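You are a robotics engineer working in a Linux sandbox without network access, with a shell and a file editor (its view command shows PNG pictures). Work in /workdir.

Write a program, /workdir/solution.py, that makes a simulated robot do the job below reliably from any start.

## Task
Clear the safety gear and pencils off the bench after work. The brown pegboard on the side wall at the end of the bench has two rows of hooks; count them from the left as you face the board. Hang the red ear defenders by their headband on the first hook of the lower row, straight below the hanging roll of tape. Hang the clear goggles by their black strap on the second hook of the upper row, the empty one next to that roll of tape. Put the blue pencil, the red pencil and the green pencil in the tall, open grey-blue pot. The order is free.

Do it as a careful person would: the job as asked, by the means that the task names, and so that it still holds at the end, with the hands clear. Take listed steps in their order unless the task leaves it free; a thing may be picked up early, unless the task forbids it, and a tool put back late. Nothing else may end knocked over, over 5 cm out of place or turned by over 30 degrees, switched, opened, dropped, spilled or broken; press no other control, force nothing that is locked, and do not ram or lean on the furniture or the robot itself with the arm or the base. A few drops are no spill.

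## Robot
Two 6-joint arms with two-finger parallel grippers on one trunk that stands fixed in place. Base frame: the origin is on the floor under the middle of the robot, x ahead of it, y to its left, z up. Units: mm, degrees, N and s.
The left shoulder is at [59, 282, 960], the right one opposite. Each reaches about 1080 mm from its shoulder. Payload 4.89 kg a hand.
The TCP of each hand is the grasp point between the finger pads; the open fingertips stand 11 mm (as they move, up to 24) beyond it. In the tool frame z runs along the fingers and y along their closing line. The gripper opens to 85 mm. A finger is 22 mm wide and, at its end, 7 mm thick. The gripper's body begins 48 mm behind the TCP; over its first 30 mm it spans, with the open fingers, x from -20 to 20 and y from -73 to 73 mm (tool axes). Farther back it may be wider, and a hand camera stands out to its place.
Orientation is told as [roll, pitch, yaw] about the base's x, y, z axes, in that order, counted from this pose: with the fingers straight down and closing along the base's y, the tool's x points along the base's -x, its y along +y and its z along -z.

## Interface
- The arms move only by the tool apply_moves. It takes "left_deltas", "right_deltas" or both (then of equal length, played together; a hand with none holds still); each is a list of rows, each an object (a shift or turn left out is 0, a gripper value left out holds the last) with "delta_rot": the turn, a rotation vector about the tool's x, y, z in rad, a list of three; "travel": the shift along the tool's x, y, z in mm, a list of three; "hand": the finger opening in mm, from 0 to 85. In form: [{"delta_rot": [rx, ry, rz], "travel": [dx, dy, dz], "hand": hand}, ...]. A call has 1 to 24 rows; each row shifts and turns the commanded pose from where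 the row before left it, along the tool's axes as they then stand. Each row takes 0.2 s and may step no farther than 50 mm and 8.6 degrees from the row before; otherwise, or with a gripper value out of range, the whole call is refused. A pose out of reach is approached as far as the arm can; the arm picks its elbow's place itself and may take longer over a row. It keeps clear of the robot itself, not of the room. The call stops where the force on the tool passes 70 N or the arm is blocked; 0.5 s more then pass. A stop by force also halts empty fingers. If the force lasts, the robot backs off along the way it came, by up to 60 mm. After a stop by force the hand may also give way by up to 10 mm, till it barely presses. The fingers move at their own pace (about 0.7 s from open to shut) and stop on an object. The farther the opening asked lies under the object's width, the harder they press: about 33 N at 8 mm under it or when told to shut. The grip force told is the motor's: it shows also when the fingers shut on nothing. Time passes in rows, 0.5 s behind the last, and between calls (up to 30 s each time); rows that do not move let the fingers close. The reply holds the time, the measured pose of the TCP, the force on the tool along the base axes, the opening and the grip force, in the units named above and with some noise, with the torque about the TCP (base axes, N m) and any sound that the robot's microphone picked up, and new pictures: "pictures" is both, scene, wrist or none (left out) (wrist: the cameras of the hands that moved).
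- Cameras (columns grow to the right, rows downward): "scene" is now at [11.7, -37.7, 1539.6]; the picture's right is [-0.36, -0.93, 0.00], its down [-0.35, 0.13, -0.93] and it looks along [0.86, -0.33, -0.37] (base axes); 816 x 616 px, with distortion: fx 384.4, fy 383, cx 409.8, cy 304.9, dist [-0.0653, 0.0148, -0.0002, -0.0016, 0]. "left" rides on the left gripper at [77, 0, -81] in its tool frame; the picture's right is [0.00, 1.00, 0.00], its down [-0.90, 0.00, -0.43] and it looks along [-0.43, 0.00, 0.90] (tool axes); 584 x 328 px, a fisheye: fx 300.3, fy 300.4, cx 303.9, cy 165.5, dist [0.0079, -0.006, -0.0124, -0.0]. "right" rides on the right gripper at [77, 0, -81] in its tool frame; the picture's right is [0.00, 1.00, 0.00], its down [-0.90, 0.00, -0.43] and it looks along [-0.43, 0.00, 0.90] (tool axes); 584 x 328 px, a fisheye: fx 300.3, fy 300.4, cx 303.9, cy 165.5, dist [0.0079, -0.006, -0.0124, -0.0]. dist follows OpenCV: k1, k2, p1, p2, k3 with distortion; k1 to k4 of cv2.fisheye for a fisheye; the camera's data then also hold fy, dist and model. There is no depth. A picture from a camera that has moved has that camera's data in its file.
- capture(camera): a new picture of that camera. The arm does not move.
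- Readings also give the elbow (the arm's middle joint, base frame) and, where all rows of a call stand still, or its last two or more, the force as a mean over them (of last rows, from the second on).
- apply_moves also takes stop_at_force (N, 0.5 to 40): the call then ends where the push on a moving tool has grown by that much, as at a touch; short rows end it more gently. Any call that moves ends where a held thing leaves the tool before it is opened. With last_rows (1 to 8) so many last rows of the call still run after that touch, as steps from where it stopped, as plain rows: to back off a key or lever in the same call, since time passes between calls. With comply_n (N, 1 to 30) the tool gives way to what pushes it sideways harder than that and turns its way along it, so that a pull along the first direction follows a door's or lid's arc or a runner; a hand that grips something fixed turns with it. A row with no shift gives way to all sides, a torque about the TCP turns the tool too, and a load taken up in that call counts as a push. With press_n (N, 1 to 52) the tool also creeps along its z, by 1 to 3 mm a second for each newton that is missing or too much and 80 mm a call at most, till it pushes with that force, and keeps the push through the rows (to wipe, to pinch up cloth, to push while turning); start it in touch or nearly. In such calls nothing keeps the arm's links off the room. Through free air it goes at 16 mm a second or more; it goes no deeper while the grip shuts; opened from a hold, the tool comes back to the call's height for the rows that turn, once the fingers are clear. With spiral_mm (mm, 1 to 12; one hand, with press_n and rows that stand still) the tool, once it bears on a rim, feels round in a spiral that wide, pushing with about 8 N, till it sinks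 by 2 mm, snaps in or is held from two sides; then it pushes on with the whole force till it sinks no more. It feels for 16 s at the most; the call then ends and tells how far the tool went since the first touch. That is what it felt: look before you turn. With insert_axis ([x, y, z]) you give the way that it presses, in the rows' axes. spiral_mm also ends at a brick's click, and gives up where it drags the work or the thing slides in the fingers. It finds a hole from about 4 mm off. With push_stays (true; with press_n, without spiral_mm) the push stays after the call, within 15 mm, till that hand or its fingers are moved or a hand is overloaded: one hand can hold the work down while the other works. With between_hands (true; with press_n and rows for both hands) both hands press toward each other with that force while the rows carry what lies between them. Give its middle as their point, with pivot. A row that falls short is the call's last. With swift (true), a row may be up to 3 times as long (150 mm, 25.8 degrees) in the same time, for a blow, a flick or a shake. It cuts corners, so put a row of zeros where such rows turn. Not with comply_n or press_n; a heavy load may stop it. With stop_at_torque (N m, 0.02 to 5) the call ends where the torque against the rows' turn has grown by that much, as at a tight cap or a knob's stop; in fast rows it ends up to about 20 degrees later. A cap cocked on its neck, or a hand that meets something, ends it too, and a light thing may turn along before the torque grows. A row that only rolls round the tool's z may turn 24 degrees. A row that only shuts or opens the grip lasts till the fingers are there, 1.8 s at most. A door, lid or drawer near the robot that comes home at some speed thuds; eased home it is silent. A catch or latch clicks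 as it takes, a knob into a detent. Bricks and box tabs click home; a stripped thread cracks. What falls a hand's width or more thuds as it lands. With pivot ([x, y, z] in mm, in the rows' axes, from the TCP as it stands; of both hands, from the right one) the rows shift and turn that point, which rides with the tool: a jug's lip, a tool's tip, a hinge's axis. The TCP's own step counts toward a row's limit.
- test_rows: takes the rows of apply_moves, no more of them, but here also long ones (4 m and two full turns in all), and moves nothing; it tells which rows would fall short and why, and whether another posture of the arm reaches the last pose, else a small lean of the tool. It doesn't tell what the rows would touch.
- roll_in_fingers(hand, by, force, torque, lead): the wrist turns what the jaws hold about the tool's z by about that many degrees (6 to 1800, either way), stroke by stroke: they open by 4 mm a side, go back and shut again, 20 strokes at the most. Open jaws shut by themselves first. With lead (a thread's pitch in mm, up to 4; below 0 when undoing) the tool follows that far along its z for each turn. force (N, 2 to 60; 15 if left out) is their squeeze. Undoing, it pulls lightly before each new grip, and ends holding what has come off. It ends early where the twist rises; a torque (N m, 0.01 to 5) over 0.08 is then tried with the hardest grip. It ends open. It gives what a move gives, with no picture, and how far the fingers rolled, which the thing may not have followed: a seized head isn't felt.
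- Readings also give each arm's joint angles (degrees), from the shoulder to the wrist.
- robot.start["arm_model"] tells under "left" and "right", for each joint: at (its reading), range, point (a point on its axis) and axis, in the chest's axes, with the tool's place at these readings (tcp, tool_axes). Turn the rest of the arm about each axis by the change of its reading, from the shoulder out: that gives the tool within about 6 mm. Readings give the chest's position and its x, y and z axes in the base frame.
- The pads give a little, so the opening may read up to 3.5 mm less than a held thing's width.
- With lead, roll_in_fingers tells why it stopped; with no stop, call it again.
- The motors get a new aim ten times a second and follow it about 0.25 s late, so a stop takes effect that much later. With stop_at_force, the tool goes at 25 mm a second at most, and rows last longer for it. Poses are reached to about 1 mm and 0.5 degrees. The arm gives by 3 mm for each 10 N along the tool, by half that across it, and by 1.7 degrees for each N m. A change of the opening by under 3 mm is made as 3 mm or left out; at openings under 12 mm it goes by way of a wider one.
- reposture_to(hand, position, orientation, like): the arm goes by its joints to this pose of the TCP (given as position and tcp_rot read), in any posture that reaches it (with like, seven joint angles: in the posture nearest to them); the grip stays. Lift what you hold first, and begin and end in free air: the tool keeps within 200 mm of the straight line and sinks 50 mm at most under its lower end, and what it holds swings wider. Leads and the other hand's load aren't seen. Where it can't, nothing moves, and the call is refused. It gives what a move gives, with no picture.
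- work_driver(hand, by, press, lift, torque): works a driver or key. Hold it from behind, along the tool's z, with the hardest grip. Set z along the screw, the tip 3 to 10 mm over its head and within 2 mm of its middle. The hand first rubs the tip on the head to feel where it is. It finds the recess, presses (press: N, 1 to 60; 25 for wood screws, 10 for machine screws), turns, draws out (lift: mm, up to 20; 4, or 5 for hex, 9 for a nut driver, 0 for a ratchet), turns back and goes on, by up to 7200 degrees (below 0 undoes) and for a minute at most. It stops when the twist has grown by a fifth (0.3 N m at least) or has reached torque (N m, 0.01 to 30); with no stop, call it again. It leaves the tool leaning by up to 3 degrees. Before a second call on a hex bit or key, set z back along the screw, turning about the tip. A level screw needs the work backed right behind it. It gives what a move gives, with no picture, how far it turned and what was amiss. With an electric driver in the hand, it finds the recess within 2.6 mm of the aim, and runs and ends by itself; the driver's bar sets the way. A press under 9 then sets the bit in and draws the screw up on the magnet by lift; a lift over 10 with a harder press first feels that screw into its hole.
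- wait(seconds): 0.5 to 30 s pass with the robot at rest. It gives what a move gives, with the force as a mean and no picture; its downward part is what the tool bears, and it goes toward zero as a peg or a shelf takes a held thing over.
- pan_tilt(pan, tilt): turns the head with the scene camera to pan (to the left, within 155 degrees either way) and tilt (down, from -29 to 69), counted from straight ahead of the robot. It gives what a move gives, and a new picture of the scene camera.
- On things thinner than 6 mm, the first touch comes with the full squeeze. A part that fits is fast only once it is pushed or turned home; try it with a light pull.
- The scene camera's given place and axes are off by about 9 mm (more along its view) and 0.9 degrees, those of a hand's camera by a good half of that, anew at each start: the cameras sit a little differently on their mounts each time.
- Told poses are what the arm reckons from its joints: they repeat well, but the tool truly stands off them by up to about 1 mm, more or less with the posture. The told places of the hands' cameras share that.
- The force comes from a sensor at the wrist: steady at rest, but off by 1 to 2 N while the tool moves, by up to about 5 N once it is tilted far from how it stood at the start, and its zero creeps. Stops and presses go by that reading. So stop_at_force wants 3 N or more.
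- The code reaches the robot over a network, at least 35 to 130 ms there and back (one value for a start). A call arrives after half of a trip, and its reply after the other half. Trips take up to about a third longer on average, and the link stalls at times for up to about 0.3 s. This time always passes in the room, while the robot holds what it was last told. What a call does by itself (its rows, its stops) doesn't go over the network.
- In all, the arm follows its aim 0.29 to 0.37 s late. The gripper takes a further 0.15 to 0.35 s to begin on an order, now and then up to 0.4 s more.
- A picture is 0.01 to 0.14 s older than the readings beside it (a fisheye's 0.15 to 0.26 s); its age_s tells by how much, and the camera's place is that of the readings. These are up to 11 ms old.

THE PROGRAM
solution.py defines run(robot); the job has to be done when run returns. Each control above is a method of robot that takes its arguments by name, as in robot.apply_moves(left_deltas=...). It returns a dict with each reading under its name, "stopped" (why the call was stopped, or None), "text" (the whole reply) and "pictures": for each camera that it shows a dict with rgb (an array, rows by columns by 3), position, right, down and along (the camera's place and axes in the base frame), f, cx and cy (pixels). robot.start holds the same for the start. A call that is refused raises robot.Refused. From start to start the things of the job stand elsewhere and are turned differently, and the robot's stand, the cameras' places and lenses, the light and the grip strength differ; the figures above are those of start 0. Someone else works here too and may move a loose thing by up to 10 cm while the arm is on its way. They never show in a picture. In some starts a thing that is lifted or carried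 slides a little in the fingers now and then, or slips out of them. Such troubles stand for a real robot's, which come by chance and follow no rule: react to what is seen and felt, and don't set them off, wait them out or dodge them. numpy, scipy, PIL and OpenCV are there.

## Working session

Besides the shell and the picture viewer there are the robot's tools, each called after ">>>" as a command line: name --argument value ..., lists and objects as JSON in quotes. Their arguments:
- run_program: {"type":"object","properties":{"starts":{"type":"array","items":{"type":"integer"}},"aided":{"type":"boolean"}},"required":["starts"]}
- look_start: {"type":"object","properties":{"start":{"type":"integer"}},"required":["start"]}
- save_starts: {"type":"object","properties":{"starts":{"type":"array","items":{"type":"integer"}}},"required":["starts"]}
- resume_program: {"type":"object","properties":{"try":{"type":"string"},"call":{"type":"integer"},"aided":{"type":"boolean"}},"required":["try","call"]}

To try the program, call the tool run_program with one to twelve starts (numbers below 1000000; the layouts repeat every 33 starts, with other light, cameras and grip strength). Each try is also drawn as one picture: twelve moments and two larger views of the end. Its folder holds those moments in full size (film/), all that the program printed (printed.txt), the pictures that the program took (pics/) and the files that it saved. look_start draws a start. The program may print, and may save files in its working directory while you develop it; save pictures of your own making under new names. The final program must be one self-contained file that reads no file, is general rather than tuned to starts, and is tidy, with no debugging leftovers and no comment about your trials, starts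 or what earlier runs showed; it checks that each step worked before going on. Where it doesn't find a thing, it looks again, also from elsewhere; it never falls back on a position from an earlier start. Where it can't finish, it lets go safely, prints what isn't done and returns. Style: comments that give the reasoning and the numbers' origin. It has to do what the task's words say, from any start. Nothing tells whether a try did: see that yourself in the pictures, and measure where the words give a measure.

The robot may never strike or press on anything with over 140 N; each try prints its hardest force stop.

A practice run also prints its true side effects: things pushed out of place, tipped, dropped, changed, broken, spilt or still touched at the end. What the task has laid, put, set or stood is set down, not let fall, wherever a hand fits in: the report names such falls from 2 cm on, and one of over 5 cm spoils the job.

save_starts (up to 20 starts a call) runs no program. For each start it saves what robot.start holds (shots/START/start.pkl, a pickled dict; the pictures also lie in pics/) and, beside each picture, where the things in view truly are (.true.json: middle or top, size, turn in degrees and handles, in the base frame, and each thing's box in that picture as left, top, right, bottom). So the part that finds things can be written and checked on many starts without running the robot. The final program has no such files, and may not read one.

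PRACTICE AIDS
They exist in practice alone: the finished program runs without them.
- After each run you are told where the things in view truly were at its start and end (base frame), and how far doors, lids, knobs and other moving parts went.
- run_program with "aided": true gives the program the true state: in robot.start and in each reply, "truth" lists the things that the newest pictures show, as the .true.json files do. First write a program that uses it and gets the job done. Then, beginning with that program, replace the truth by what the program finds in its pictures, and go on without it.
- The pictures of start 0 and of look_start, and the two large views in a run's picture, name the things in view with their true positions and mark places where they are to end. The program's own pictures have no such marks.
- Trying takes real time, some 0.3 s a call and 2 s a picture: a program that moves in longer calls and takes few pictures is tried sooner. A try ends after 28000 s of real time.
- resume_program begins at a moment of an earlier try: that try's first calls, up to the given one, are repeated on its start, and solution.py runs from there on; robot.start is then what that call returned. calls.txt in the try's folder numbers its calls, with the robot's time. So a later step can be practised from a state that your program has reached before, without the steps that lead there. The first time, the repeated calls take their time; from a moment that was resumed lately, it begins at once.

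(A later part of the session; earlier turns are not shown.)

View /workdir/pics/sheet0.png

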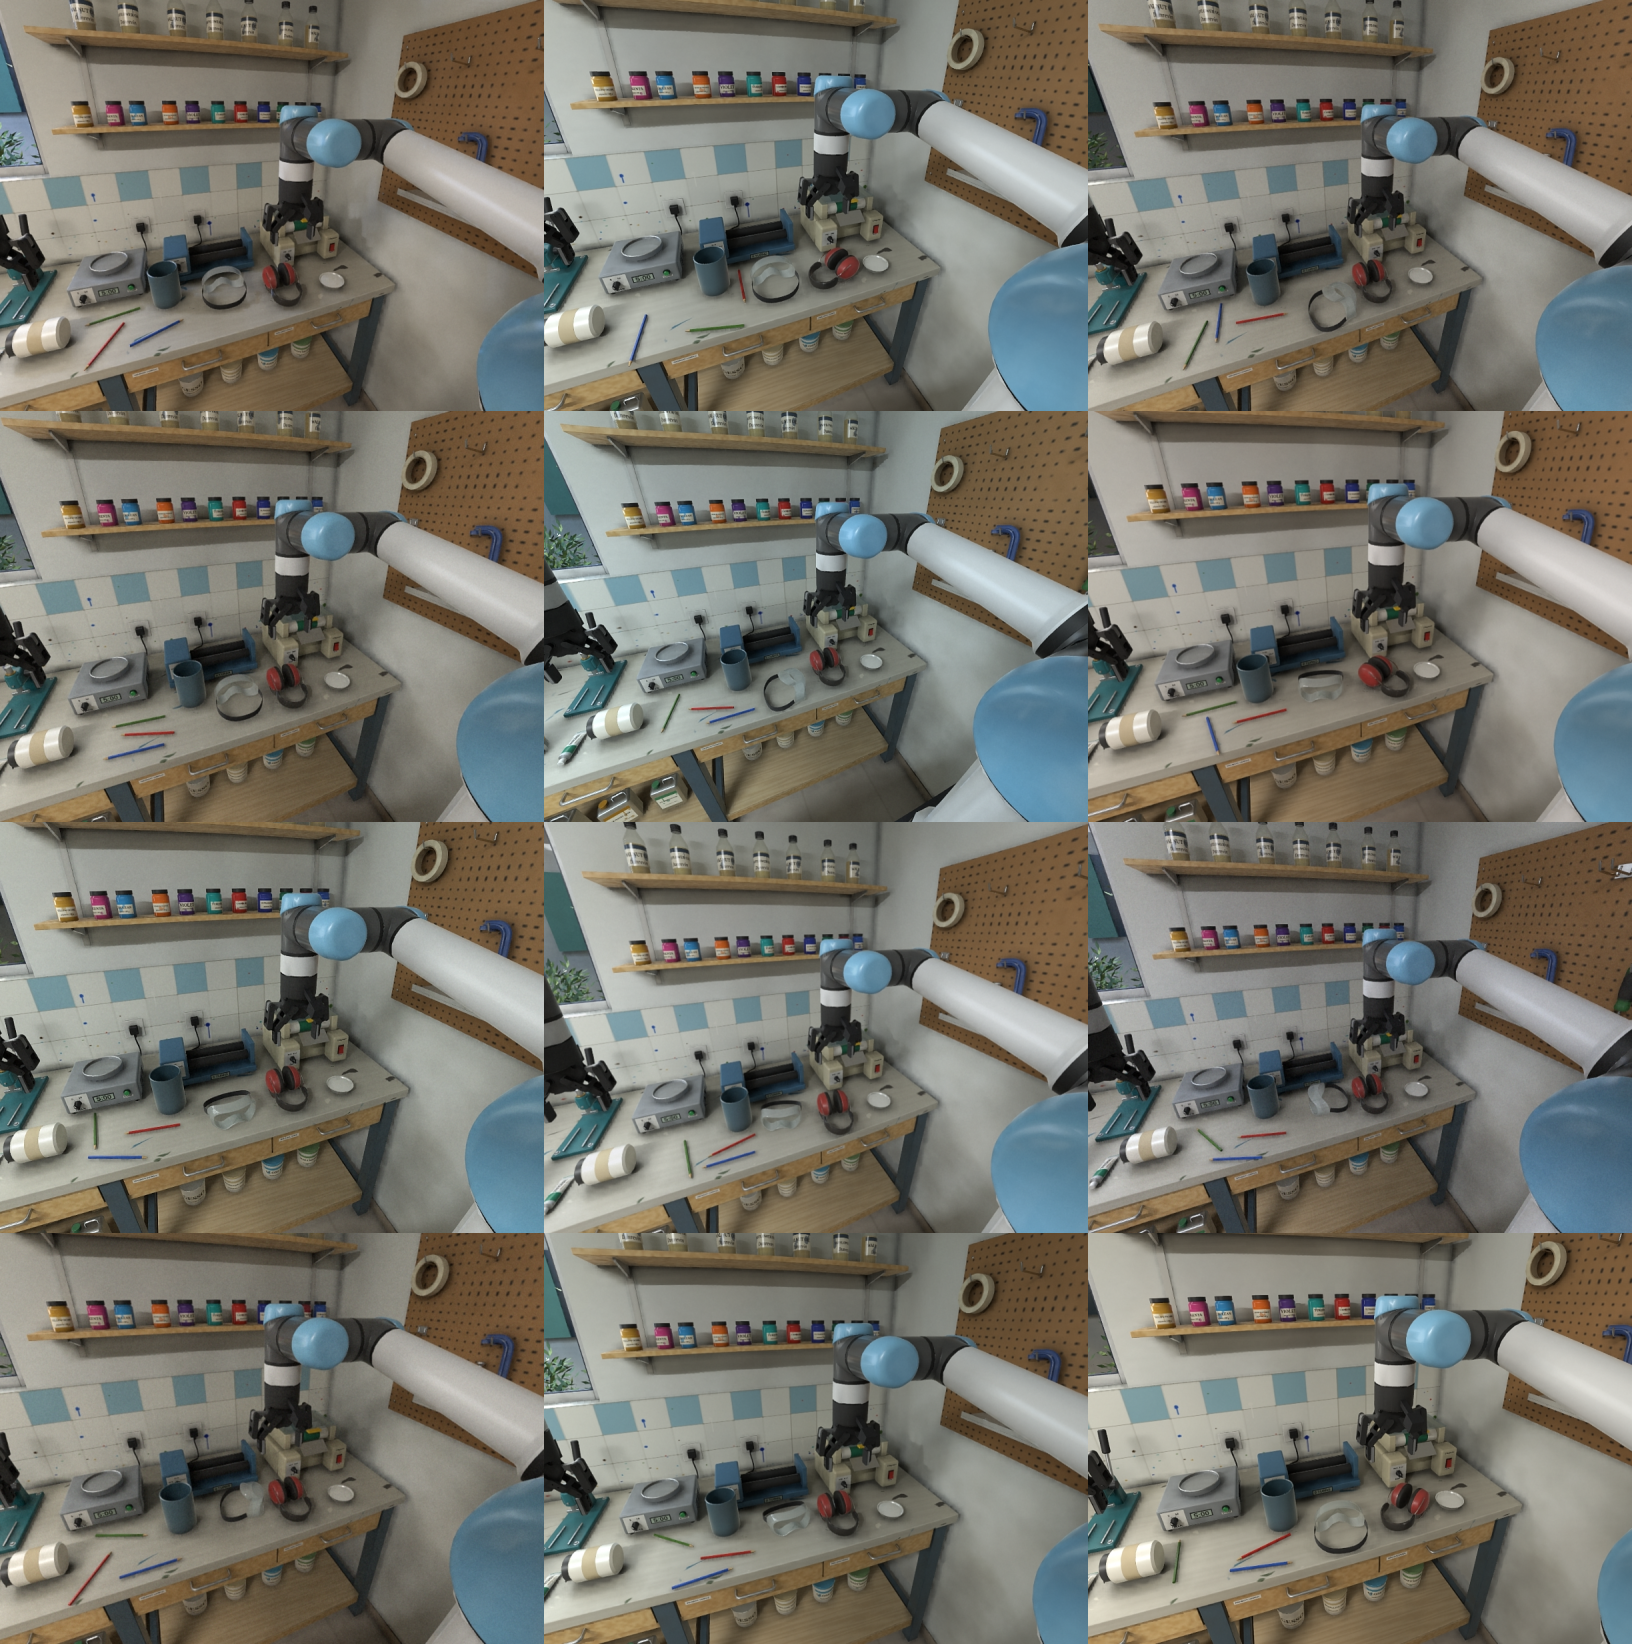

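```bash
mkdir -p /workdir/dev && cd /workdir && cat > dev/core0.py <<'E'
import numpy as np, cv2
from scipy.spatial.transform import Rotation as Rot
R0=np.diag([-1.,1,-1])
def unit(v):
    v=np.asarray(v,float); return v/np.linalg.norm(v)
def rot(axis,deg): return Rot.from_rotvec(unit(axis)*np.radians(deg)).as_matrix()
def from_rpy(rpy): return Rot.from_euler('xyz',rpy,degrees=True).as_matrix()@R0
def to_rpy(R): return Rot.from_matrix(R@R0.T).as_euler('xyz',degrees=True)
def frame(z,x):
    z=unit(z); x=np.asarray(x,float); x=unit(x-z*(x@z)); return np.column_stack([x,np.cross(z,x),z])
CAM_P=np.array([77.,0,-81]); CAM_R=np.array([[0,1,0],[-.9026,0,-.4305],[-.4305,0,.9026]]).T
def look_pose(eye,target,up):
    """tool pose with camera at eye looking at target; tool x roughly along up"""
    a=unit(np.asarray(target,float)-eye); d=-unit(np.asarray(up,float)-a*(np.asarray(up,float)@a)); r=np.cross(d,a)
    R=np.column_stack([r,d,a])@CAM_R.T
    R=Rot.from_matrix(R).as_matrix()
    return np.asarray(eye,float)-R@CAM_P,R
class Kin:
    def __init__(s,start,side):
        m=start['arm_model'][side]; k=[0,1,3,4,5,6]
        c=np.array(start['chest position'])
        s.at=np.array(m['at'])[k]; s.rng=np.array(m['range'])[k]
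        s.pt=np.array(m['point'])[k]+c; s.ax=np.array([unit(a) for a in np.array(m['axis'])[k]])
        s.tcp=np.array(m['tcp'])+c; s.R=Rot.from_matrix(np.array(m['tool_axes']).T).as_matrix()
    def fk(s,q):
        R=np.eye(3); t=np.zeros(3); P=[];A=[]
        for i in range(6):
            P.append(R@s.pt[i]+t); A.append(R@s.ax[i])
            Ri=cv2.Rodrigues(s.ax[i]*np.radians(q[i]-s.at[i]))[0]
            t=t+R@(s.pt[i]-Ri@s.pt[i]); R=R@Ri
        return R@s.tcp+t,R@s.R,np.array(P),np.array(A)
    def ik(s,p,R,q):
        q=np.array(q,float)
        for it in range(60):
            pp,RR,P,A=s.fk(q)
            e=np.r_[p-pp,200*cv2.Rodrigues(R@RR.T)[0].ravel()]
            if np.linalg.norm(e)<.1: return q
            J=np.vstack([np.cross(A,pp-P).T,200*A.T])
            dq=np.degrees(np.linalg.solve(J.T@J+25*np.eye(6),J.T@e))
            q+=dq*min(1,15/np.abs(dq).max())
        return None
class Arm:
    def __init__(s,robot,side):
        s.robot=robot; s.side=side; s.kin=Kin(robot.start,side); s.read(robot.start)
    def read(s,r):
        s.r=r; s.p=np.array(r[s.side+'_position']); s.R=from_rpy(r[s.side+'_tcp_rot']); s.q=np.array(r[s.side+'_joint angles'])[[0,1,3,4,5,6]]
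        s.f=np.array(r[s.side+'_wrist_force']); s.w=r[s.side+'_grip_width']; s.m=np.array(r[s.side+'_moment'])
    def go(s,p,R=None,hand=None,step=40,turn=8,pictures=None,**kw):
        R=s.R if R is None else R; p=np.asarray(p,float)
        rv=Rot.from_matrix(s.R.T@R).as_rotvec()
        n=max(1,int(np.ceil(max(np.linalg.norm(p-s.p)/step,np.degrees(np.linalg.norm(rv))/turn))))
        rows=[]
        for i in range(n):
            Ri=s.R@Rot.from_rotvec(rv*i/n).as_matrix()
            row={'travel':(Ri.T@(p-s.p)/n).tolist(),'delta_rot':(rv/n).tolist()}
            if hand is not None: row['hand']=hand
            rows.append(row)
        for i in range(0,n,24):
            k=dict(kw)
            if pictures and i+24>=n: k['pictures']=pictures
            r=s.robot.apply_moves(**{s.side+'_deltas':rows[i:i+24]},**k); s.read(r)
            if r['stopped']: print('stopped',r['stopped']); break
        print(s.side,'t',r['clock'],'err',np.round(s.p-p,1),round(np.degrees(Rot.from_matrix(s.R.T@R).magnitude()),2),'q',s.q,'f',s.f,'w',s.w)
        return r
    def grip(s,w,**kw):
        r=s.robot.apply_moves(**{s.side+'_deltas':[{'hand':w}]},**kw); s.read(r); print('grip',s.w,r[s.side+'_finger_force'],s.f,s.m); return r
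E
cat > dev/t1.py <<'E'
import sys,pickle; sys.path.insert(0,'dev')
from core0 import *
st=pickle.load(open('shots/0/start.pkl','rb'))
K=Kin(st,'right'); q=K.at.copy(); p,R,_,_=K.fk(q)
def to(p1,R1):
    global q,p,R
    rv=Rot.from_matrix(R.T@R1).as_rotvec()
    for t in np.linspace(0,1,20):
        qq=K.ik(p+(p1-p)*t,R@Rot.from_rotvec(rv*t).as_matrix(),q)
        if qq is None: print('fail',t); return
        q=qq
    p,R,P,A=K.fk(q); print(np.round(p),np.round(q),'elbow',np.round(P[2]),'w1',np.round(P[3]),np.round(P[4]))
for eye,tg,up in [((650,-370,1200),(750,-370,860),(-1,0,0)),((700,-150,1200),(800,-150,860),(-1,0,0)),((640,-150,1050),(800,-150,880),(0,0,1)),
   ((600,-450,1450),(700,-815,1450),(0,0,1)),((600,-600,1500),(728,-800,1450),(0,0,1)),((430,-600,1660),(551,-800,1650),(0,0,1))]:
    to(*look_pose(np.array(eye,float),tg,up))
E
python3 dev/t1.py
```

```text
[ 713. -370. 1108.] [-7. 27. 60. 78. 91. -7.] elbow [ 250. -436. 1340.] w1 [ 638. -484. 1363.] [ 654. -358. 1363.]
[ 763. -150. 1108.] [10. 45. 30. 66. 88. 10.] elbow [ 354. -360. 1261.] w1 [ 727. -293. 1362.] [ 704. -168. 1362.]
[ 688. -150.  949.] [ 18.  37. 117. 222. 107. 187.] elbow [ 304. -334. 1298.] w1 [ 465. -283.  944.] [ 426. -162.  944.]
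[ 628. -552. 1415.] [ -6.  27.  75. 245. 147. 133.] elbow [ 255. -435. 1337.] w1 [ 635. -477. 1250.] [ 649. -350. 1250.]
[ 652. -682. 1444.] [-24.  13.  89. 208. 122. 171.] elbow [ 149. -453. 1374.] w1 [ 498. -611. 1291.] [ 551. -495. 1291.]
[ 484. -690. 1621.] [-39.  -8.  90. 196. 108. 172.] elbow [  20. -378. 1381.] w1 [ 320. -623. 1435.] [ 401. -525. 1435.]
```

```bash
cd /workdir && cat dev/core0.py > solution.py && cat >> solution.py <<'E'

def run(robot):
    A=Arm(robot,'right'); L=Arm(robot,'left')
    def look(eye,tg,up):
        p,R=look_pose(np.array(eye,float),tg,up)
        q=A.kin.ik(p,R,A.q); print('ik',None if q is None else np.round(q),np.round(p))
        A.go(p,R); robot.capture(camera='right')
    look((650,-370,1200),(750,-370,860),(-1,0,0))
    look((680,-370,1130),(730,-370,860),(-1,0,0))
    look((720,-500,1100),(750,-370,860),(0,-1,0))
    look((720,-150,1200),(800,-150,860),(-1,0,0))
    look((760,-150,1130),(790,-150,860),(-1,0,0))
    look((760,-300,1100),(800,-150,860),(0,-1,0))
    look((590,-150,1050),(800,-150,880),(-1,0,0))
    A.go((450,-350,1200),R0)
    look((500,-400,1350),(700,-815,1450),(-1,0,-1))
    look((520,-450,1500),(640,-815,1550),(-1,0,0))
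    look((620,-600,1470),(728,-800,1450),(-1,0,0))
    look((450,-600,1660),(551,-800,1650),(-1,0,0))
    look((551,-600,1560),(551,-800,1650),(0,0,-1))
    A.go((450,-450,1300),A.R)
    A.go((400,-400,1000),R0)
    robot.pan_tilt(pan=-55,tilt=0)
    robot.pan_tilt(pan=-10,tilt=40)
E
```

```text
(no output)
```

>>> run_program --starts '[0]' --aided true

```text
start 0: the program ran to its end; ended at 39 s after 29 calls; force stops 0; side effects: none; picture: runs/004_start0/film.png
truly, at the start (base frame, mm): ear defenders middle [750.0, -370.0, 891.0], turned 90.0 degrees; safety goggles middle [809.0, -153.0, 887.0], turned 88.0 degrees; top second tool board hook top [551.0, -778.0, 1656.0], turned -180.0 degrees; worn pencil middle [702.0, 79.0, 854.0], turned -70.0 degrees; blue brush pot middle [846.0, 50.0, 920.0], turned 164.0 degrees; worn pencil middle [699.0, 232.0, 854.0], turned 151.0 degrees; worn pencil middle [817.0, 230.0, 854.0], turned 100.0 degrees; porcelain mill jar middle [750.0, 404.0, 895.0], turned 90.0 degrees
truly, at the end (base frame, mm): ear defenders middle [750.0, -370.0, 891.0], turned 90.0 degrees; bottom left tool board hook top [728.0, -778.0, 1453.0], turned -180.0 degrees; safety goggles middle [809.0, -153.0, 887.0], turned 88.0 degrees; worn pencil middle [702.0, 79.0, 854.0], turned -70.0 degrees; blue brush pot middle [846.0, 50.0, 920.0], turned 164.0 degrees; worn pencil middle [699.0, 232.0, 854.0], turned 151.0 degrees; worn pencil middle [817.0, 230.0, 854.0], turned 100.0 degrees; catch dish middle [718.0, -570.0, 860.0], turned 90.0 degrees; porcelain mill jar middle [750.0, 404.0, 895.0], turned 90.0 degrees
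truly, parts that move: three roll mill gap dial turns from 0 (shut) to 60 (open) degrees: 0 at the start, 0 to 0 on the way, 0 at the end; feed roller of the mill turns from 0 (shut) to 360 (open) degrees: 0 at the start, 0 to 0 on the way, 0 at the end; roller guard turns from 0 (shut) to 95 (open) degrees: -0 at the start, -0 to -0 on the way, -0 at the end; middle roller of the mill turns from 0 (shut) to 360 (open) degrees: -0 at the start, -0 to -0 on the way, -0 at the end; three roll mill run switch turns from -7 (shut) to 7 (open) degrees: -7 at the start, -7 to -7 on the way, -7 at the end; front jar roller turns from 0 (shut) to 360 (open) degrees: 0 at the start, 0 to 0 on the way, 0 at the end; apron roller of the mill turns from 0 (shut) to 360 (open) degrees: 0 at the start, 0 to 0 on the way, 0 at the end; milling tool drawer slides from 0 (shut) to 335 (open) mm: 0 at the start, 0 to 0 on the way, 0 at the end
ik [-7. 27. 60. 78. 91. -7.] [ 713. -370. 1108.]
right t 2.1 err [-0.4 -0.2 -0.1] 0.01 q [-7.  26.5 60.2 77.7 91.1 -6.9] f [-0.7  1.2  0.1] w 85.2
ik [-7. 34. 59. 78. 92. -6.] [ 733. -370. 1032.]
right t 3.3 err [ 0.3 -0.4 -0.3] 0.28 q [-6.5 34.2 58.8 77.9 91.9 -6.2] f [0.  0.  0.1] w 85.2
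ik [ -13.   20.   85.  112.   86. -103.] [ 730. -419. 1023.]
right t 6.6 err [0.1 0.4 0.7] 0.28 q [ -13.2   20.5   85.1  111.9   85.4 -103.1] f [-0.8  0.3  0.1] w 85.2
ik [10. 55. 12. 54. 88. 10.] [ 778. -150. 1104.]
right t 9.8 err [ 0.1  0.3 -1.4] 0.21 q [10.  54.5 12.3 54.8 88.1  9.8] f [-0.2  0.4 -0.2] w 85.2
ik None [ 806. -150. 1028.]
right t 10.8 err [-17.9  -0.3  44.3] 4.36 q [ 9.7 62.3  1.4 49.1 87.6  9.4] f [-0.4  0.3  0.1] w 85.2
ik [  4.  28.  74. 112.  84. -86.] [ 772. -215. 1029.]
right t 14.0 err [ 0.1 -0.   0.4] 0.16 q [  3.8  28.3  74.3 112.5  84.4 -86.2] f [-0.8  0.1  0.9] w 85.2
ik [ 14.  19.  98. 141.  96.  13.] [ 694. -150. 1010.]
right t 17.1 err [ 0.7 -0.7 -0.6] 0.1 q [ 13.9  19.1  97.5 141.4  96.   12.6] f [-1.7 -0.8  0.6] w 85.2
right t 19.9 err [-0.5  0.8 -0.1] 0.3 q [ -9.4 -15.5  94.9  79.6  90.   -9.7] f [0.1 0.4 0.7] w 85.2
ik [  6.   0.  89. 110. 174.  25.] [ 565. -478. 1396.]
right t 22.7 err [-25.   28.4 -44.3] 20.52 q [  6.6  -5.1  88.4  97.  154.8  24.5] f [-3.   0.9 -2.2] w 85.2
ik None [ 586. -539. 1512.]
right t 23.7 err [ -45.7   89.7 -160.2] 51.36 q [  6.6  -5.1  88.4  97.  154.8  24.5] f [-3.2  1.1 -2. ] w 85.2
ik [-14.  27.  55. 153. 163. -71.] [ 701. -677. 1462.]
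right t 26.1 err [-11.4  14.3  -7.3] 3.22 q [-12.8  23.6  59.6 147.5 162.8 -62.3] f [-2.8  0.7 -1.8] w 85.2
ik [-19.  12.  48. 142. 160. -82.] [ 529. -679. 1656.]
right t 27.1 err [ 158.8   17.6 -198.4] 5.44 q [-12.7  23.5  59.5 147.7 162.9 -62.6] f [-2.8  0.7 -2.4] w 85.2
ik [-18.  15.  49. 150. 162.   4.] [ 551. -683. 1635.]
right t 30.0 err [ 0.9 -0.8  0.9] 0.18 q [-18.3  15.6  48.4 150.3 161.5   3.4] f [-1.9  0.1 -2.4] w 85.2
right t 31.8 err [  63.7 -151.2  213.8] 1.05 q [ -9.5   4.6  80.4 170.2 169.4   4.7] f [-2.3  0.6 -2.5] w 85.2
right t 35.5 err [-0.5  3.9  1.3] 0.22 q [-19.4 -22.7 128.9 106.1  89.8 -19.2] f [-0.7  0.3  0.2] w 85.2
```

```bash
cd /workdir && ls runs/004_start0 runs/004_start0/pics | head -70; cat runs/004_start0/calls.txt | cut -c1-260 | head -40
cat > dev/sheet.py <<'E'
import sys,cv2,numpy as np
out,cols,scale=sys.argv[1],int(sys.argv[2]),float(sys.argv[3])
ims=[]
for f in sys.argv[4:]:
    im=cv2.imread(f); im=cv2.resize(im,None,fx=scale,fy=scale,interpolation=cv2.INTER_CUBIC if scale>1 else cv2.INTER_AREA)
    cv2.putText(im,'/'.join(f.split('/')[-3::2]),(4,14),0,.45,(0,255,255),1); ims.append(im)
h=max(i.shape[0] for i in ims); w=max(i.shape[1] for i in ims)
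ims=[cv2.copyMakeBorder(i,0,h-i.shape[0],0,w-i.shape[1],0) for i in ims]
while len(ims)%cols: ims.append(ims[0]*0)
cv2.imwrite(out,np.vstack([np.hstack(ims[i:i+cols]) for i in range(0,len(ims),cols)]))
E
python3 dev/sheet.py pics/a.png 2 1.4 $(ls runs/004_start0/pics/*right.png | sed -n 2,9p)
```

```text
runs/004_start0:
calls.txt
film
film.png
pics
printed.txt
solution.py

runs/004_start0/pics:
000_left.json
000_left.png
000_right.json
000_right.png
000_scene.json
000_scene.png
002_right.json
002_right.png
004_right.json
004_right.png
007_right.json
007_right.png
009_right.json
009_right.png
011_right.json
011_right.png
014_right.json
014_right.png
016_right.json
016_right.png
020_right.json
020_right.png
022_right.json
022_right.png
025_right.json
025_right.png
027_right.json
027_right.png
029_right.json
029_right.png
033_scene.json
033_scene.png
034_scene.json
034_scene.png
1 2.1 s apply_moves
2 2.2 s capture
3 3.3 s apply_moves
4 3.4 s capture
5 6.6 s apply_moves
6 6.6 s capture
7 9.8 s apply_moves
8 9.8 s capture
9 10.8 s apply_moves
10 10.8 s capture
11 14.0 s apply_moves
12 14.0 s capture
13 17.1 s apply_moves
14 17.2 s capture
15 19.9 s apply_moves
16 22.7 s apply_moves
17 22.7 s capture
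18 23.7 s apply_moves
19 23.7 s capture
20 26.1 s apply_moves
21 26.1 s capture
22 27.1 s apply_moves
23 27.1 s capture
24 30.0 s apply_moves
25 30.1 s capture
26 31.8 s apply_moves
27 35.5 s apply_moves
28 37.0 s pan_tilt
29 38.6 s pan_tilt
```

View /workdir/pics/a.png

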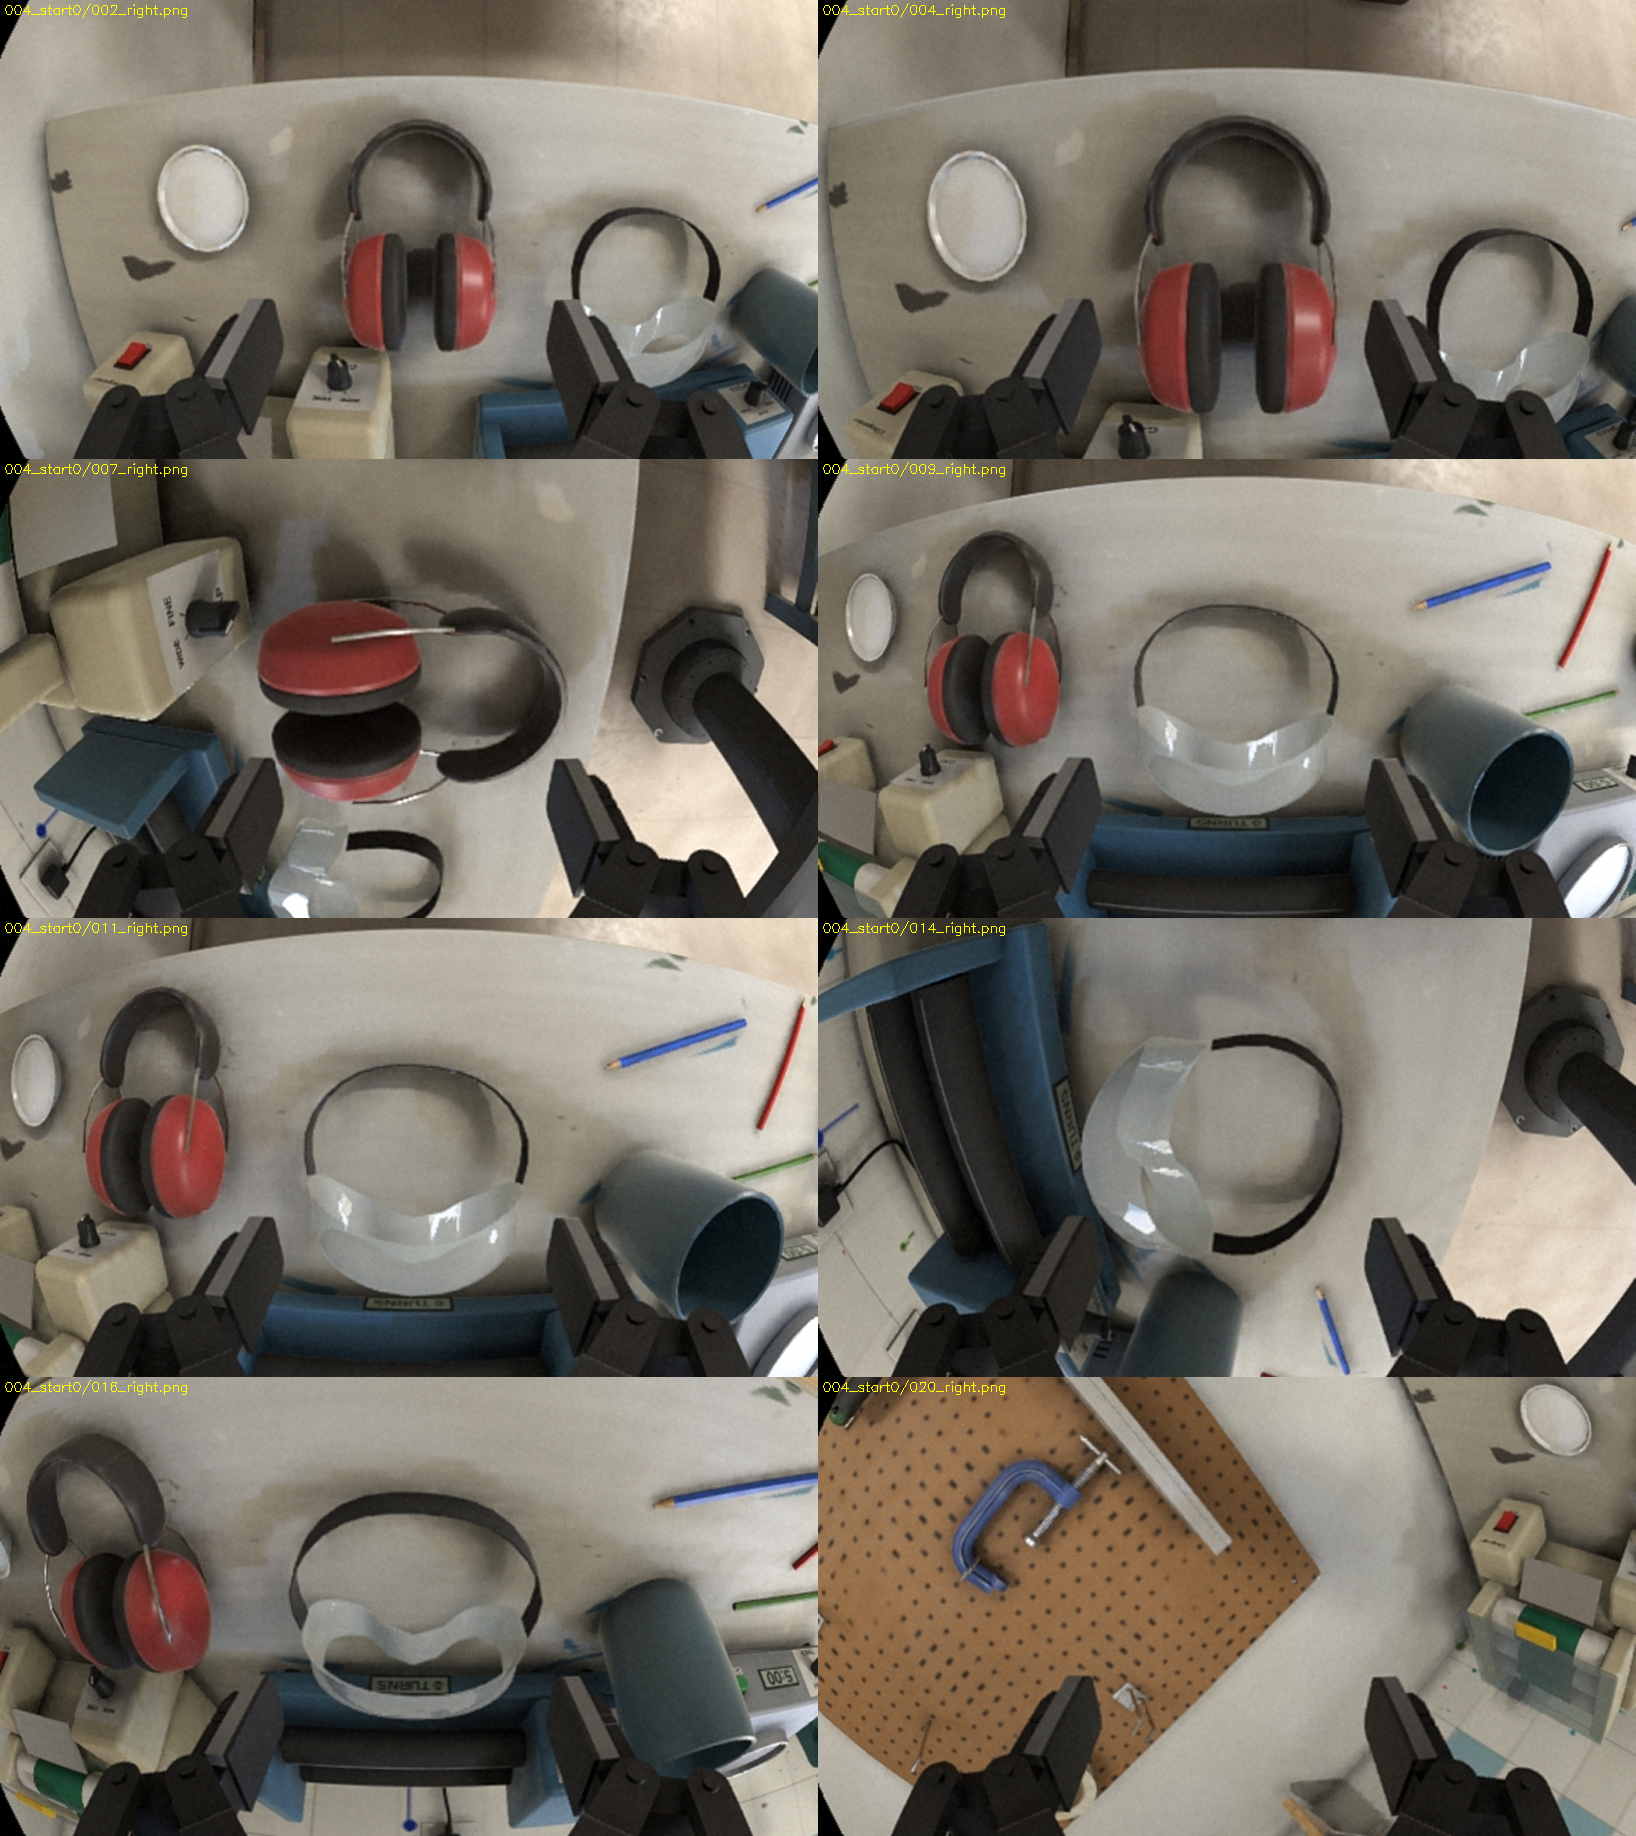

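```bash
cd /workdir && python3 dev/sheet.py pics/a.png 2 1.4 runs/004_start0/pics/0{25,29}_right.png; python3 dev/sheet.py pics/b.png 2 1 runs/004_start0/pics/03{3,4}_scene.png
```

```text
(no output)
```

View /workdir/pics/a.png

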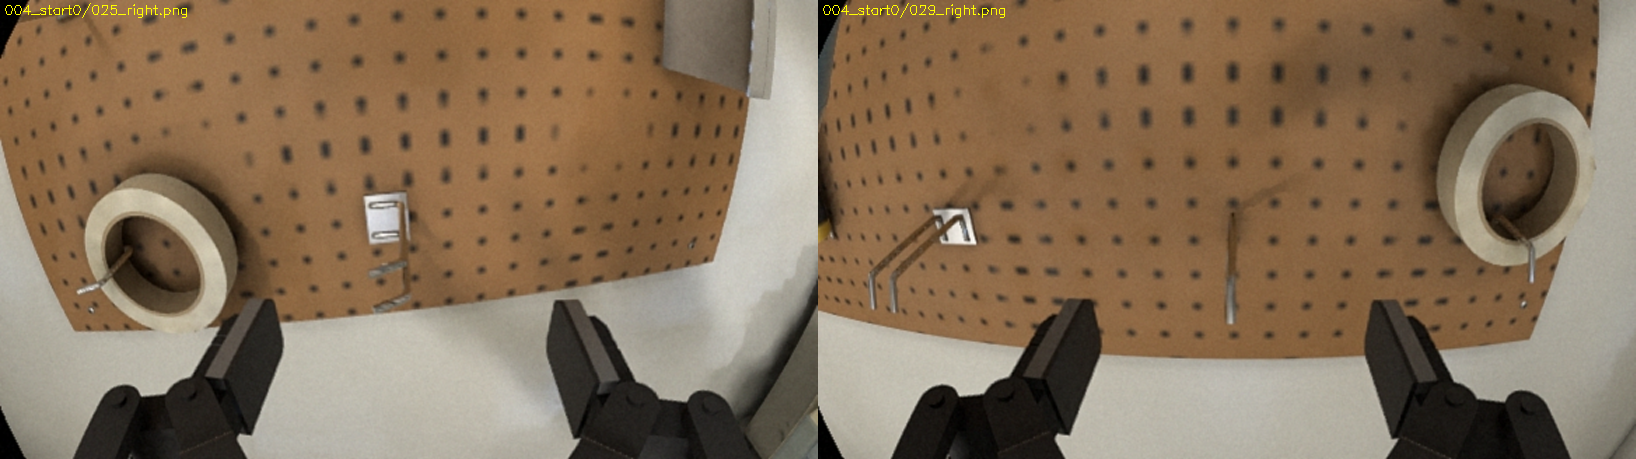

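View /workdir/pics/b.png

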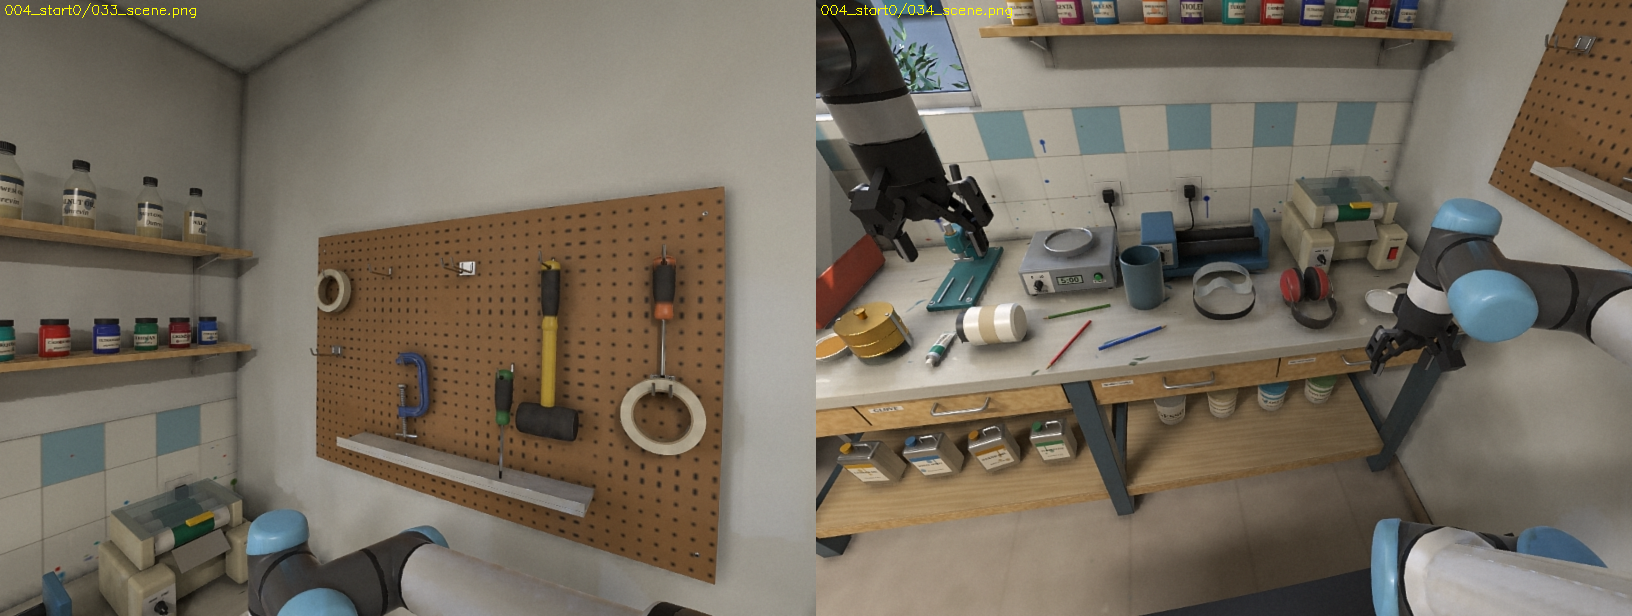

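```bash
cd /workdir && cat > dev/cam.py <<'E'
import json,cv2,numpy as np
class Cam:
    def __init__(s,pic):
        s.rgb=pic['rgb']; s.p=np.array(pic['position'],float)
        s.R=np.column_stack([pic['right'],pic['down'],pic['along']]).astype(float)
        s.K=np.array([[pic['f'],0,pic['cx']],[0,pic['fy'],pic['cy']],[0,0,1.]]); s.d=np.array(pic['dist'],float); s.fish=pic['model']=='fisheye'
    def rays(s,uv):
        uv=np.asarray(uv,float).reshape(-1,1,2)
        n=(cv2.fisheye.undistortPoints(uv,s.K,s.d) if s.fish else cv2.undistortPoints(uv,s.K,s.d)).reshape(-1,2)
        d=np.c_[n,np.ones(len(n))]@s.R.T
        return d/np.linalg.norm(d,axis=1,keepdims=True)
    def proj(s,P):
        P=np.asarray(P,float); c=(P.reshape(-1,3)-s.p)@s.R
        r=np.hypot(c[:,0],c[:,1])+1e-9
        if s.fish:
            t=np.arctan2(r,c[:,2]); k=t*(1+s.d[0]*t**2+s.d[1]*t**4+s.d[2]*t**6+s.d[3]*t**8)/r; x,y=c[:,0]*k,c[:,1]*k
        else:
            x,y=c[:,0]/c[:,2],c[:,1]/c[:,2]; r2=x*x+y*y; k=1+s.d[0]*r2+s.d[1]*r2**2+s.d[4]*r2**3
            x,y=x*k+2*s.d[2]*x*y+s.d[3]*(r2+2*x*x),y*k+s.d[2]*(r2+2*y*y)+2*s.d[3]*x*y
        return np.c_[s.K[0,0]*x+s.K[0,2],s.K[1,1]*y+s.K[1,2]].reshape(P.shape[:-1]+(2,))
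    def on(s,uv,axis,val):
        d=s.rays(uv); return s.p+d*((val-s.p[axis])/d[:,axis])[:,None]
def load(f):
    j=json.load(open(f[:-4]+'.json')); j['rgb']=cv2.imread(f)[:,:,::-1].copy(); return Cam(j)
def tri(obs):
    A=np.zeros((3,3));b=np.zeros(3)
    for c,uv in obs:
        d=c.rays(uv)[0]; M=np.eye(3)-np.outer(d,d); A+=M; b+=M@c.p
    P=np.linalg.solve(A,b); return np.round(P,1),[np.round(c.proj(P)-uv,1) for c,uv in obs]
def crop(f,box,k):
    im=cv2.imread(f)[box[1]:box[3],box[0]:box[2]]; im=cv2.resize(im,None,fx=k,fy=k,interpolation=cv2.INTER_CUBIC)
    for x in range(-(-box[0]//10)*10,box[2],10): cv2.putText(im,str(x),(int((x-box[0]+.5)*k),10),0,.33,(0,255,255),1); cv2.line(im,(int((x-box[0]+.5)*k),0),(int((x-box[0]+.5)*k),16),(0,255,255))
    for y in range(-(-box[1]//10)*10,box[3],10): cv2.putText(im,str(y),(0,int((y-box[1]+.5)*k)),0,.33,(0,255,255),1); cv2.line(im,(0,int((y-box[1]+.5)*k)),(16,int((y-box[1]+.5)*k)),(0,255,255))
    return im
E
python3 - <<'E'
import sys; sys.path.insert(0,'/workdir/dev')
from cam import *
d='/workdir/runs/004_start0/pics/'
ims=[crop(d+'025_right.png',(235,130,315,230),5),crop(d+'020_right.png',(190,200,270,300),5),crop(d+'029_right.png',(255,140,335,240),5),crop(d+'020_right.png',(40,210,120,310),5)]
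ims2=[crop(d+'033_scene.png',(295,325,375,385),5),crop(d+'034_scene.png',(715,15,795,75),5),crop(d+'033_scene.png',(345,245,425,305),5),crop(d+'000_scene.png',(655,60,735,120),5)]
cv2.imwrite('/workdir/pics/a.png',np.vstack([np.hstack(ims),np.hstack(ims2)]))
E
```

```text
(no output)
```

View /workdir/pics/a.png

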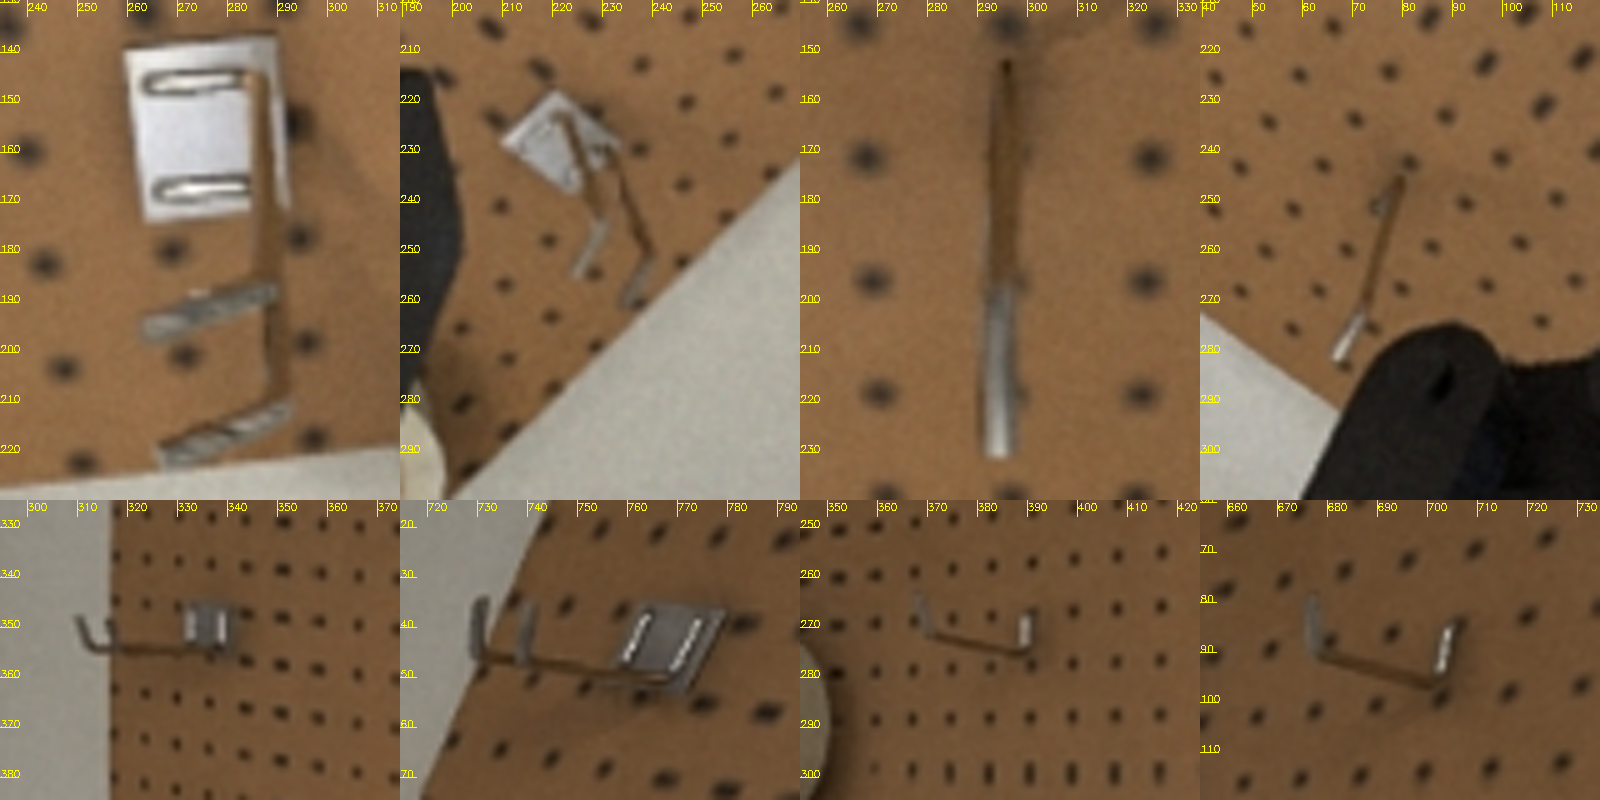

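```bash
cd /workdir && python3 - <<'E'
import sys; sys.path.insert(0,'/workdir/dev')
from cam import *
d='/workdir/runs/004_start0/pics/'
a,b,c,s1,s2,s0=[load(d+n+'.png') for n in ['025_right','020_right','029_right','033_scene','034_scene','000_scene']]
for k in (a,b,c,s1,s2,s0): print(k.p)
print('plate corners')
print(tri([(a,(259.5,141)),(b,(210,238))]))
print(tri([(a,(289.5,137.5)),(b,(221,228))]))
print(tri([(a,(293,172)),(b,(234,239))]))
print('near prong root,knee,tip')
print(tri([(a,(286,146)),(b,(222,233))]))
print(tri([(a,(288,189)),(b,(229.5,255))]))
print(tri([(a,(263,196)),(b,(224.5,265.5))]))
print('far prong')
print(tri([(a,(290,212)),(b,(239.5,262))]))
print(tri([(a,(266.5,222)),(b,(234.5,271.5))]))
print('single')
print(tri([(c,(296,153)),(b,(79.5,246))]))
print(tri([(c,(295,198)),(b,(72,272.5))]))
print(tri([(c,(294.5,231.5)),(b,(67,282))]))
print(tri([(c,(294.5,231.5)),(s0,(677,79))]))
print(tri([(c,(295,198)),(s0,(678,91))]))
print(tri([(c,(296,153)),(s0,(702,97))]))
E
```

```text
[ 609.1 -585.4 1460.2]
[ 461.4 -371.5 1340.3]
[ 551.6 -601.  1559.8]
[ -26.9  -84.1 1579.9]
[   7.5  -16.4 1508.2]
[  11.7  -37.7 1539.6]
plate corners
(array([ 692.5, -781. , 1469.8]), [array([0.9, 1.3]), array([-0.6, -0.2])])
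(array([ 696.5, -788.1, 1447.5]), [array([1.7, 2.9]), array([-1.4, -0.6])])
(array([ 724.6, -783.7, 1447.2]), [array([1.5, 4.3]), array([-1.8, -1.1])])
near prong root,knee,tip
(array([ 699.6, -780.3, 1450.9]), [array([1.7, 3.1]), array([-1.5, -0.6])])
(array([ 700.7, -724.1, 1454.8]), [array([1.1, 4.8]), array([-1.5, -1.2])])
(array([ 697. , -711.6, 1468. ]), [array([2., 8.]), array([-2.4, -1.8])])
far prong
(array([ 721.7, -727.3, 1455. ]), [array([0.9, 8.1]), array([-2.3, -2.4])])
(array([ 723.4, -721.8, 1469.8]), [array([0.5, 8.7]), array([-2.3, -2.6])])
single
(array([ 547.8, -822.4, 1647.6]), [array([ 2.1, -1.8]), array([-1.2,  0.1])])
(array([ 547.8, -744.3, 1643.5]), [array([ 1. , -1.3]), array([-0.5,  0.2])])
(array([ 547.5, -733.4, 1657.7]), [array([ 0.9, -2.5]), array([-0.6,  0.6])])
(array([ 545.2, -752.9, 1671.6]), [array([-1.9, -3.2]), array([-0.9, -1. ])])
(array([ 545.7, -763. , 1653.1]), [array([-1.6, -3.2]), array([-0.7, -1. ])])
(array([ 544.7, -831.7, 1649.3]), [array([-1.4, -4. ]), array([-0.7, -1.8])])
```

```bash
cd /workdir && python3 - <<'E'
import sys; sys.path.insert(0,'/workdir/dev')
from cam import *
for s in range(0,33,3):
    c=load(f'shots/{s}/pics/000_left.png'); r=load(f'shots/{s}/pics/000_right.png'); k=load(f'shots/{s}/pics/000_scene.png')
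    print(s,c.K[0,0],c.K[:2,2],r.K[0,0],r.K[:2,2],c.rgb.shape,k.K[0,0],k.rgb.shape,c.p,r.p)
ims=[cv2.resize(cv2.imread(f'shots/{s}/pics/000_left.png'),None,fx=.93,fy=.93,interpolation=cv2.INTER_AREA) for s in [1,4,8,9,13,16,19,25,27,28,30,31]]
cv2.imwrite('pics/a.png',np.vstack([np.hstack(ims[i*3:i*3+3]) for i in range(4)]))
E
```

```text
0 300.3 [303.9 165.5] 300.3 [303.9 165.5] (328, 584, 3) 384.4 (616, 816, 3) [ 435.6  281.1 1311.5] [ 436.5 -282.9 1309.7]
3 300.3 [303.9 165.5] 300.3 [303.9 165.5] (328, 584, 3) 384.9 (616, 816, 3) [ 436.2  281.5 1311.8] [ 435.7 -281.6 1309.8]
6 300.3 [303.9 165.5] 300.3 [303.9 165.5] (328, 584, 3) 428.1 (616, 816, 3) [ 435.7  281.6 1312.2] [ 436.4 -282.7 1309.5]
9 300.3 [303.9 165.5] 300.3 [303.9 165.5] (328, 584, 3) 408.3 (616, 816, 3) [ 435.8  283.1 1312. ] [ 435.3 -281.7 1309.9]
12 300.3 [303.9 165.5] 300.3 [303.9 165.5] (328, 584, 3) 364.1 (616, 816, 3) [ 436.2  281.5 1311.5] [ 436.  -281.7 1310.6]
15 300.3 [303.9 165.5] 300.3 [303.9 165.5] (328, 584, 3) 352.7 (616, 816, 3) [ 436.6  281.3 1311.6] [ 436.3 -281.8 1309.4]
18 300.3 [303.9 165.5] 300.3 [303.9 165.5] (328, 584, 3) 387.6 (616, 816, 3) [ 436.3  281.7 1311.4] [ 435.7 -281.7 1310.1]
21 300.3 [303.9 165.5] 300.3 [303.9 165.5] (328, 584, 3) 365.7 (616, 816, 3) [ 435.4  281.4 1311. ] [ 436.2 -282.4 1309.3]
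24 300.3 [303.9 165.5] 300.3 [303.9 165.5] (328, 584, 3) 404.9 (616, 816, 3) [ 435.6  282.6 1311.3] [ 435.3 -282.2 1309.8]
27 300.3 [303.9 165.5] 300.3 [303.9 165.5] (328, 584, 3) 350.6 (616, 816, 3) [ 436.   282.5 1311.2] [ 435.6 -281.8 1309.5]
30 300.3 [303.9 165.5] 300.3 [303.9 165.5] (328, 584, 3) 451.8 (616, 816, 3) [ 436.2  281.6 1311.8] [ 436.5 -281.7 1309.8]
```

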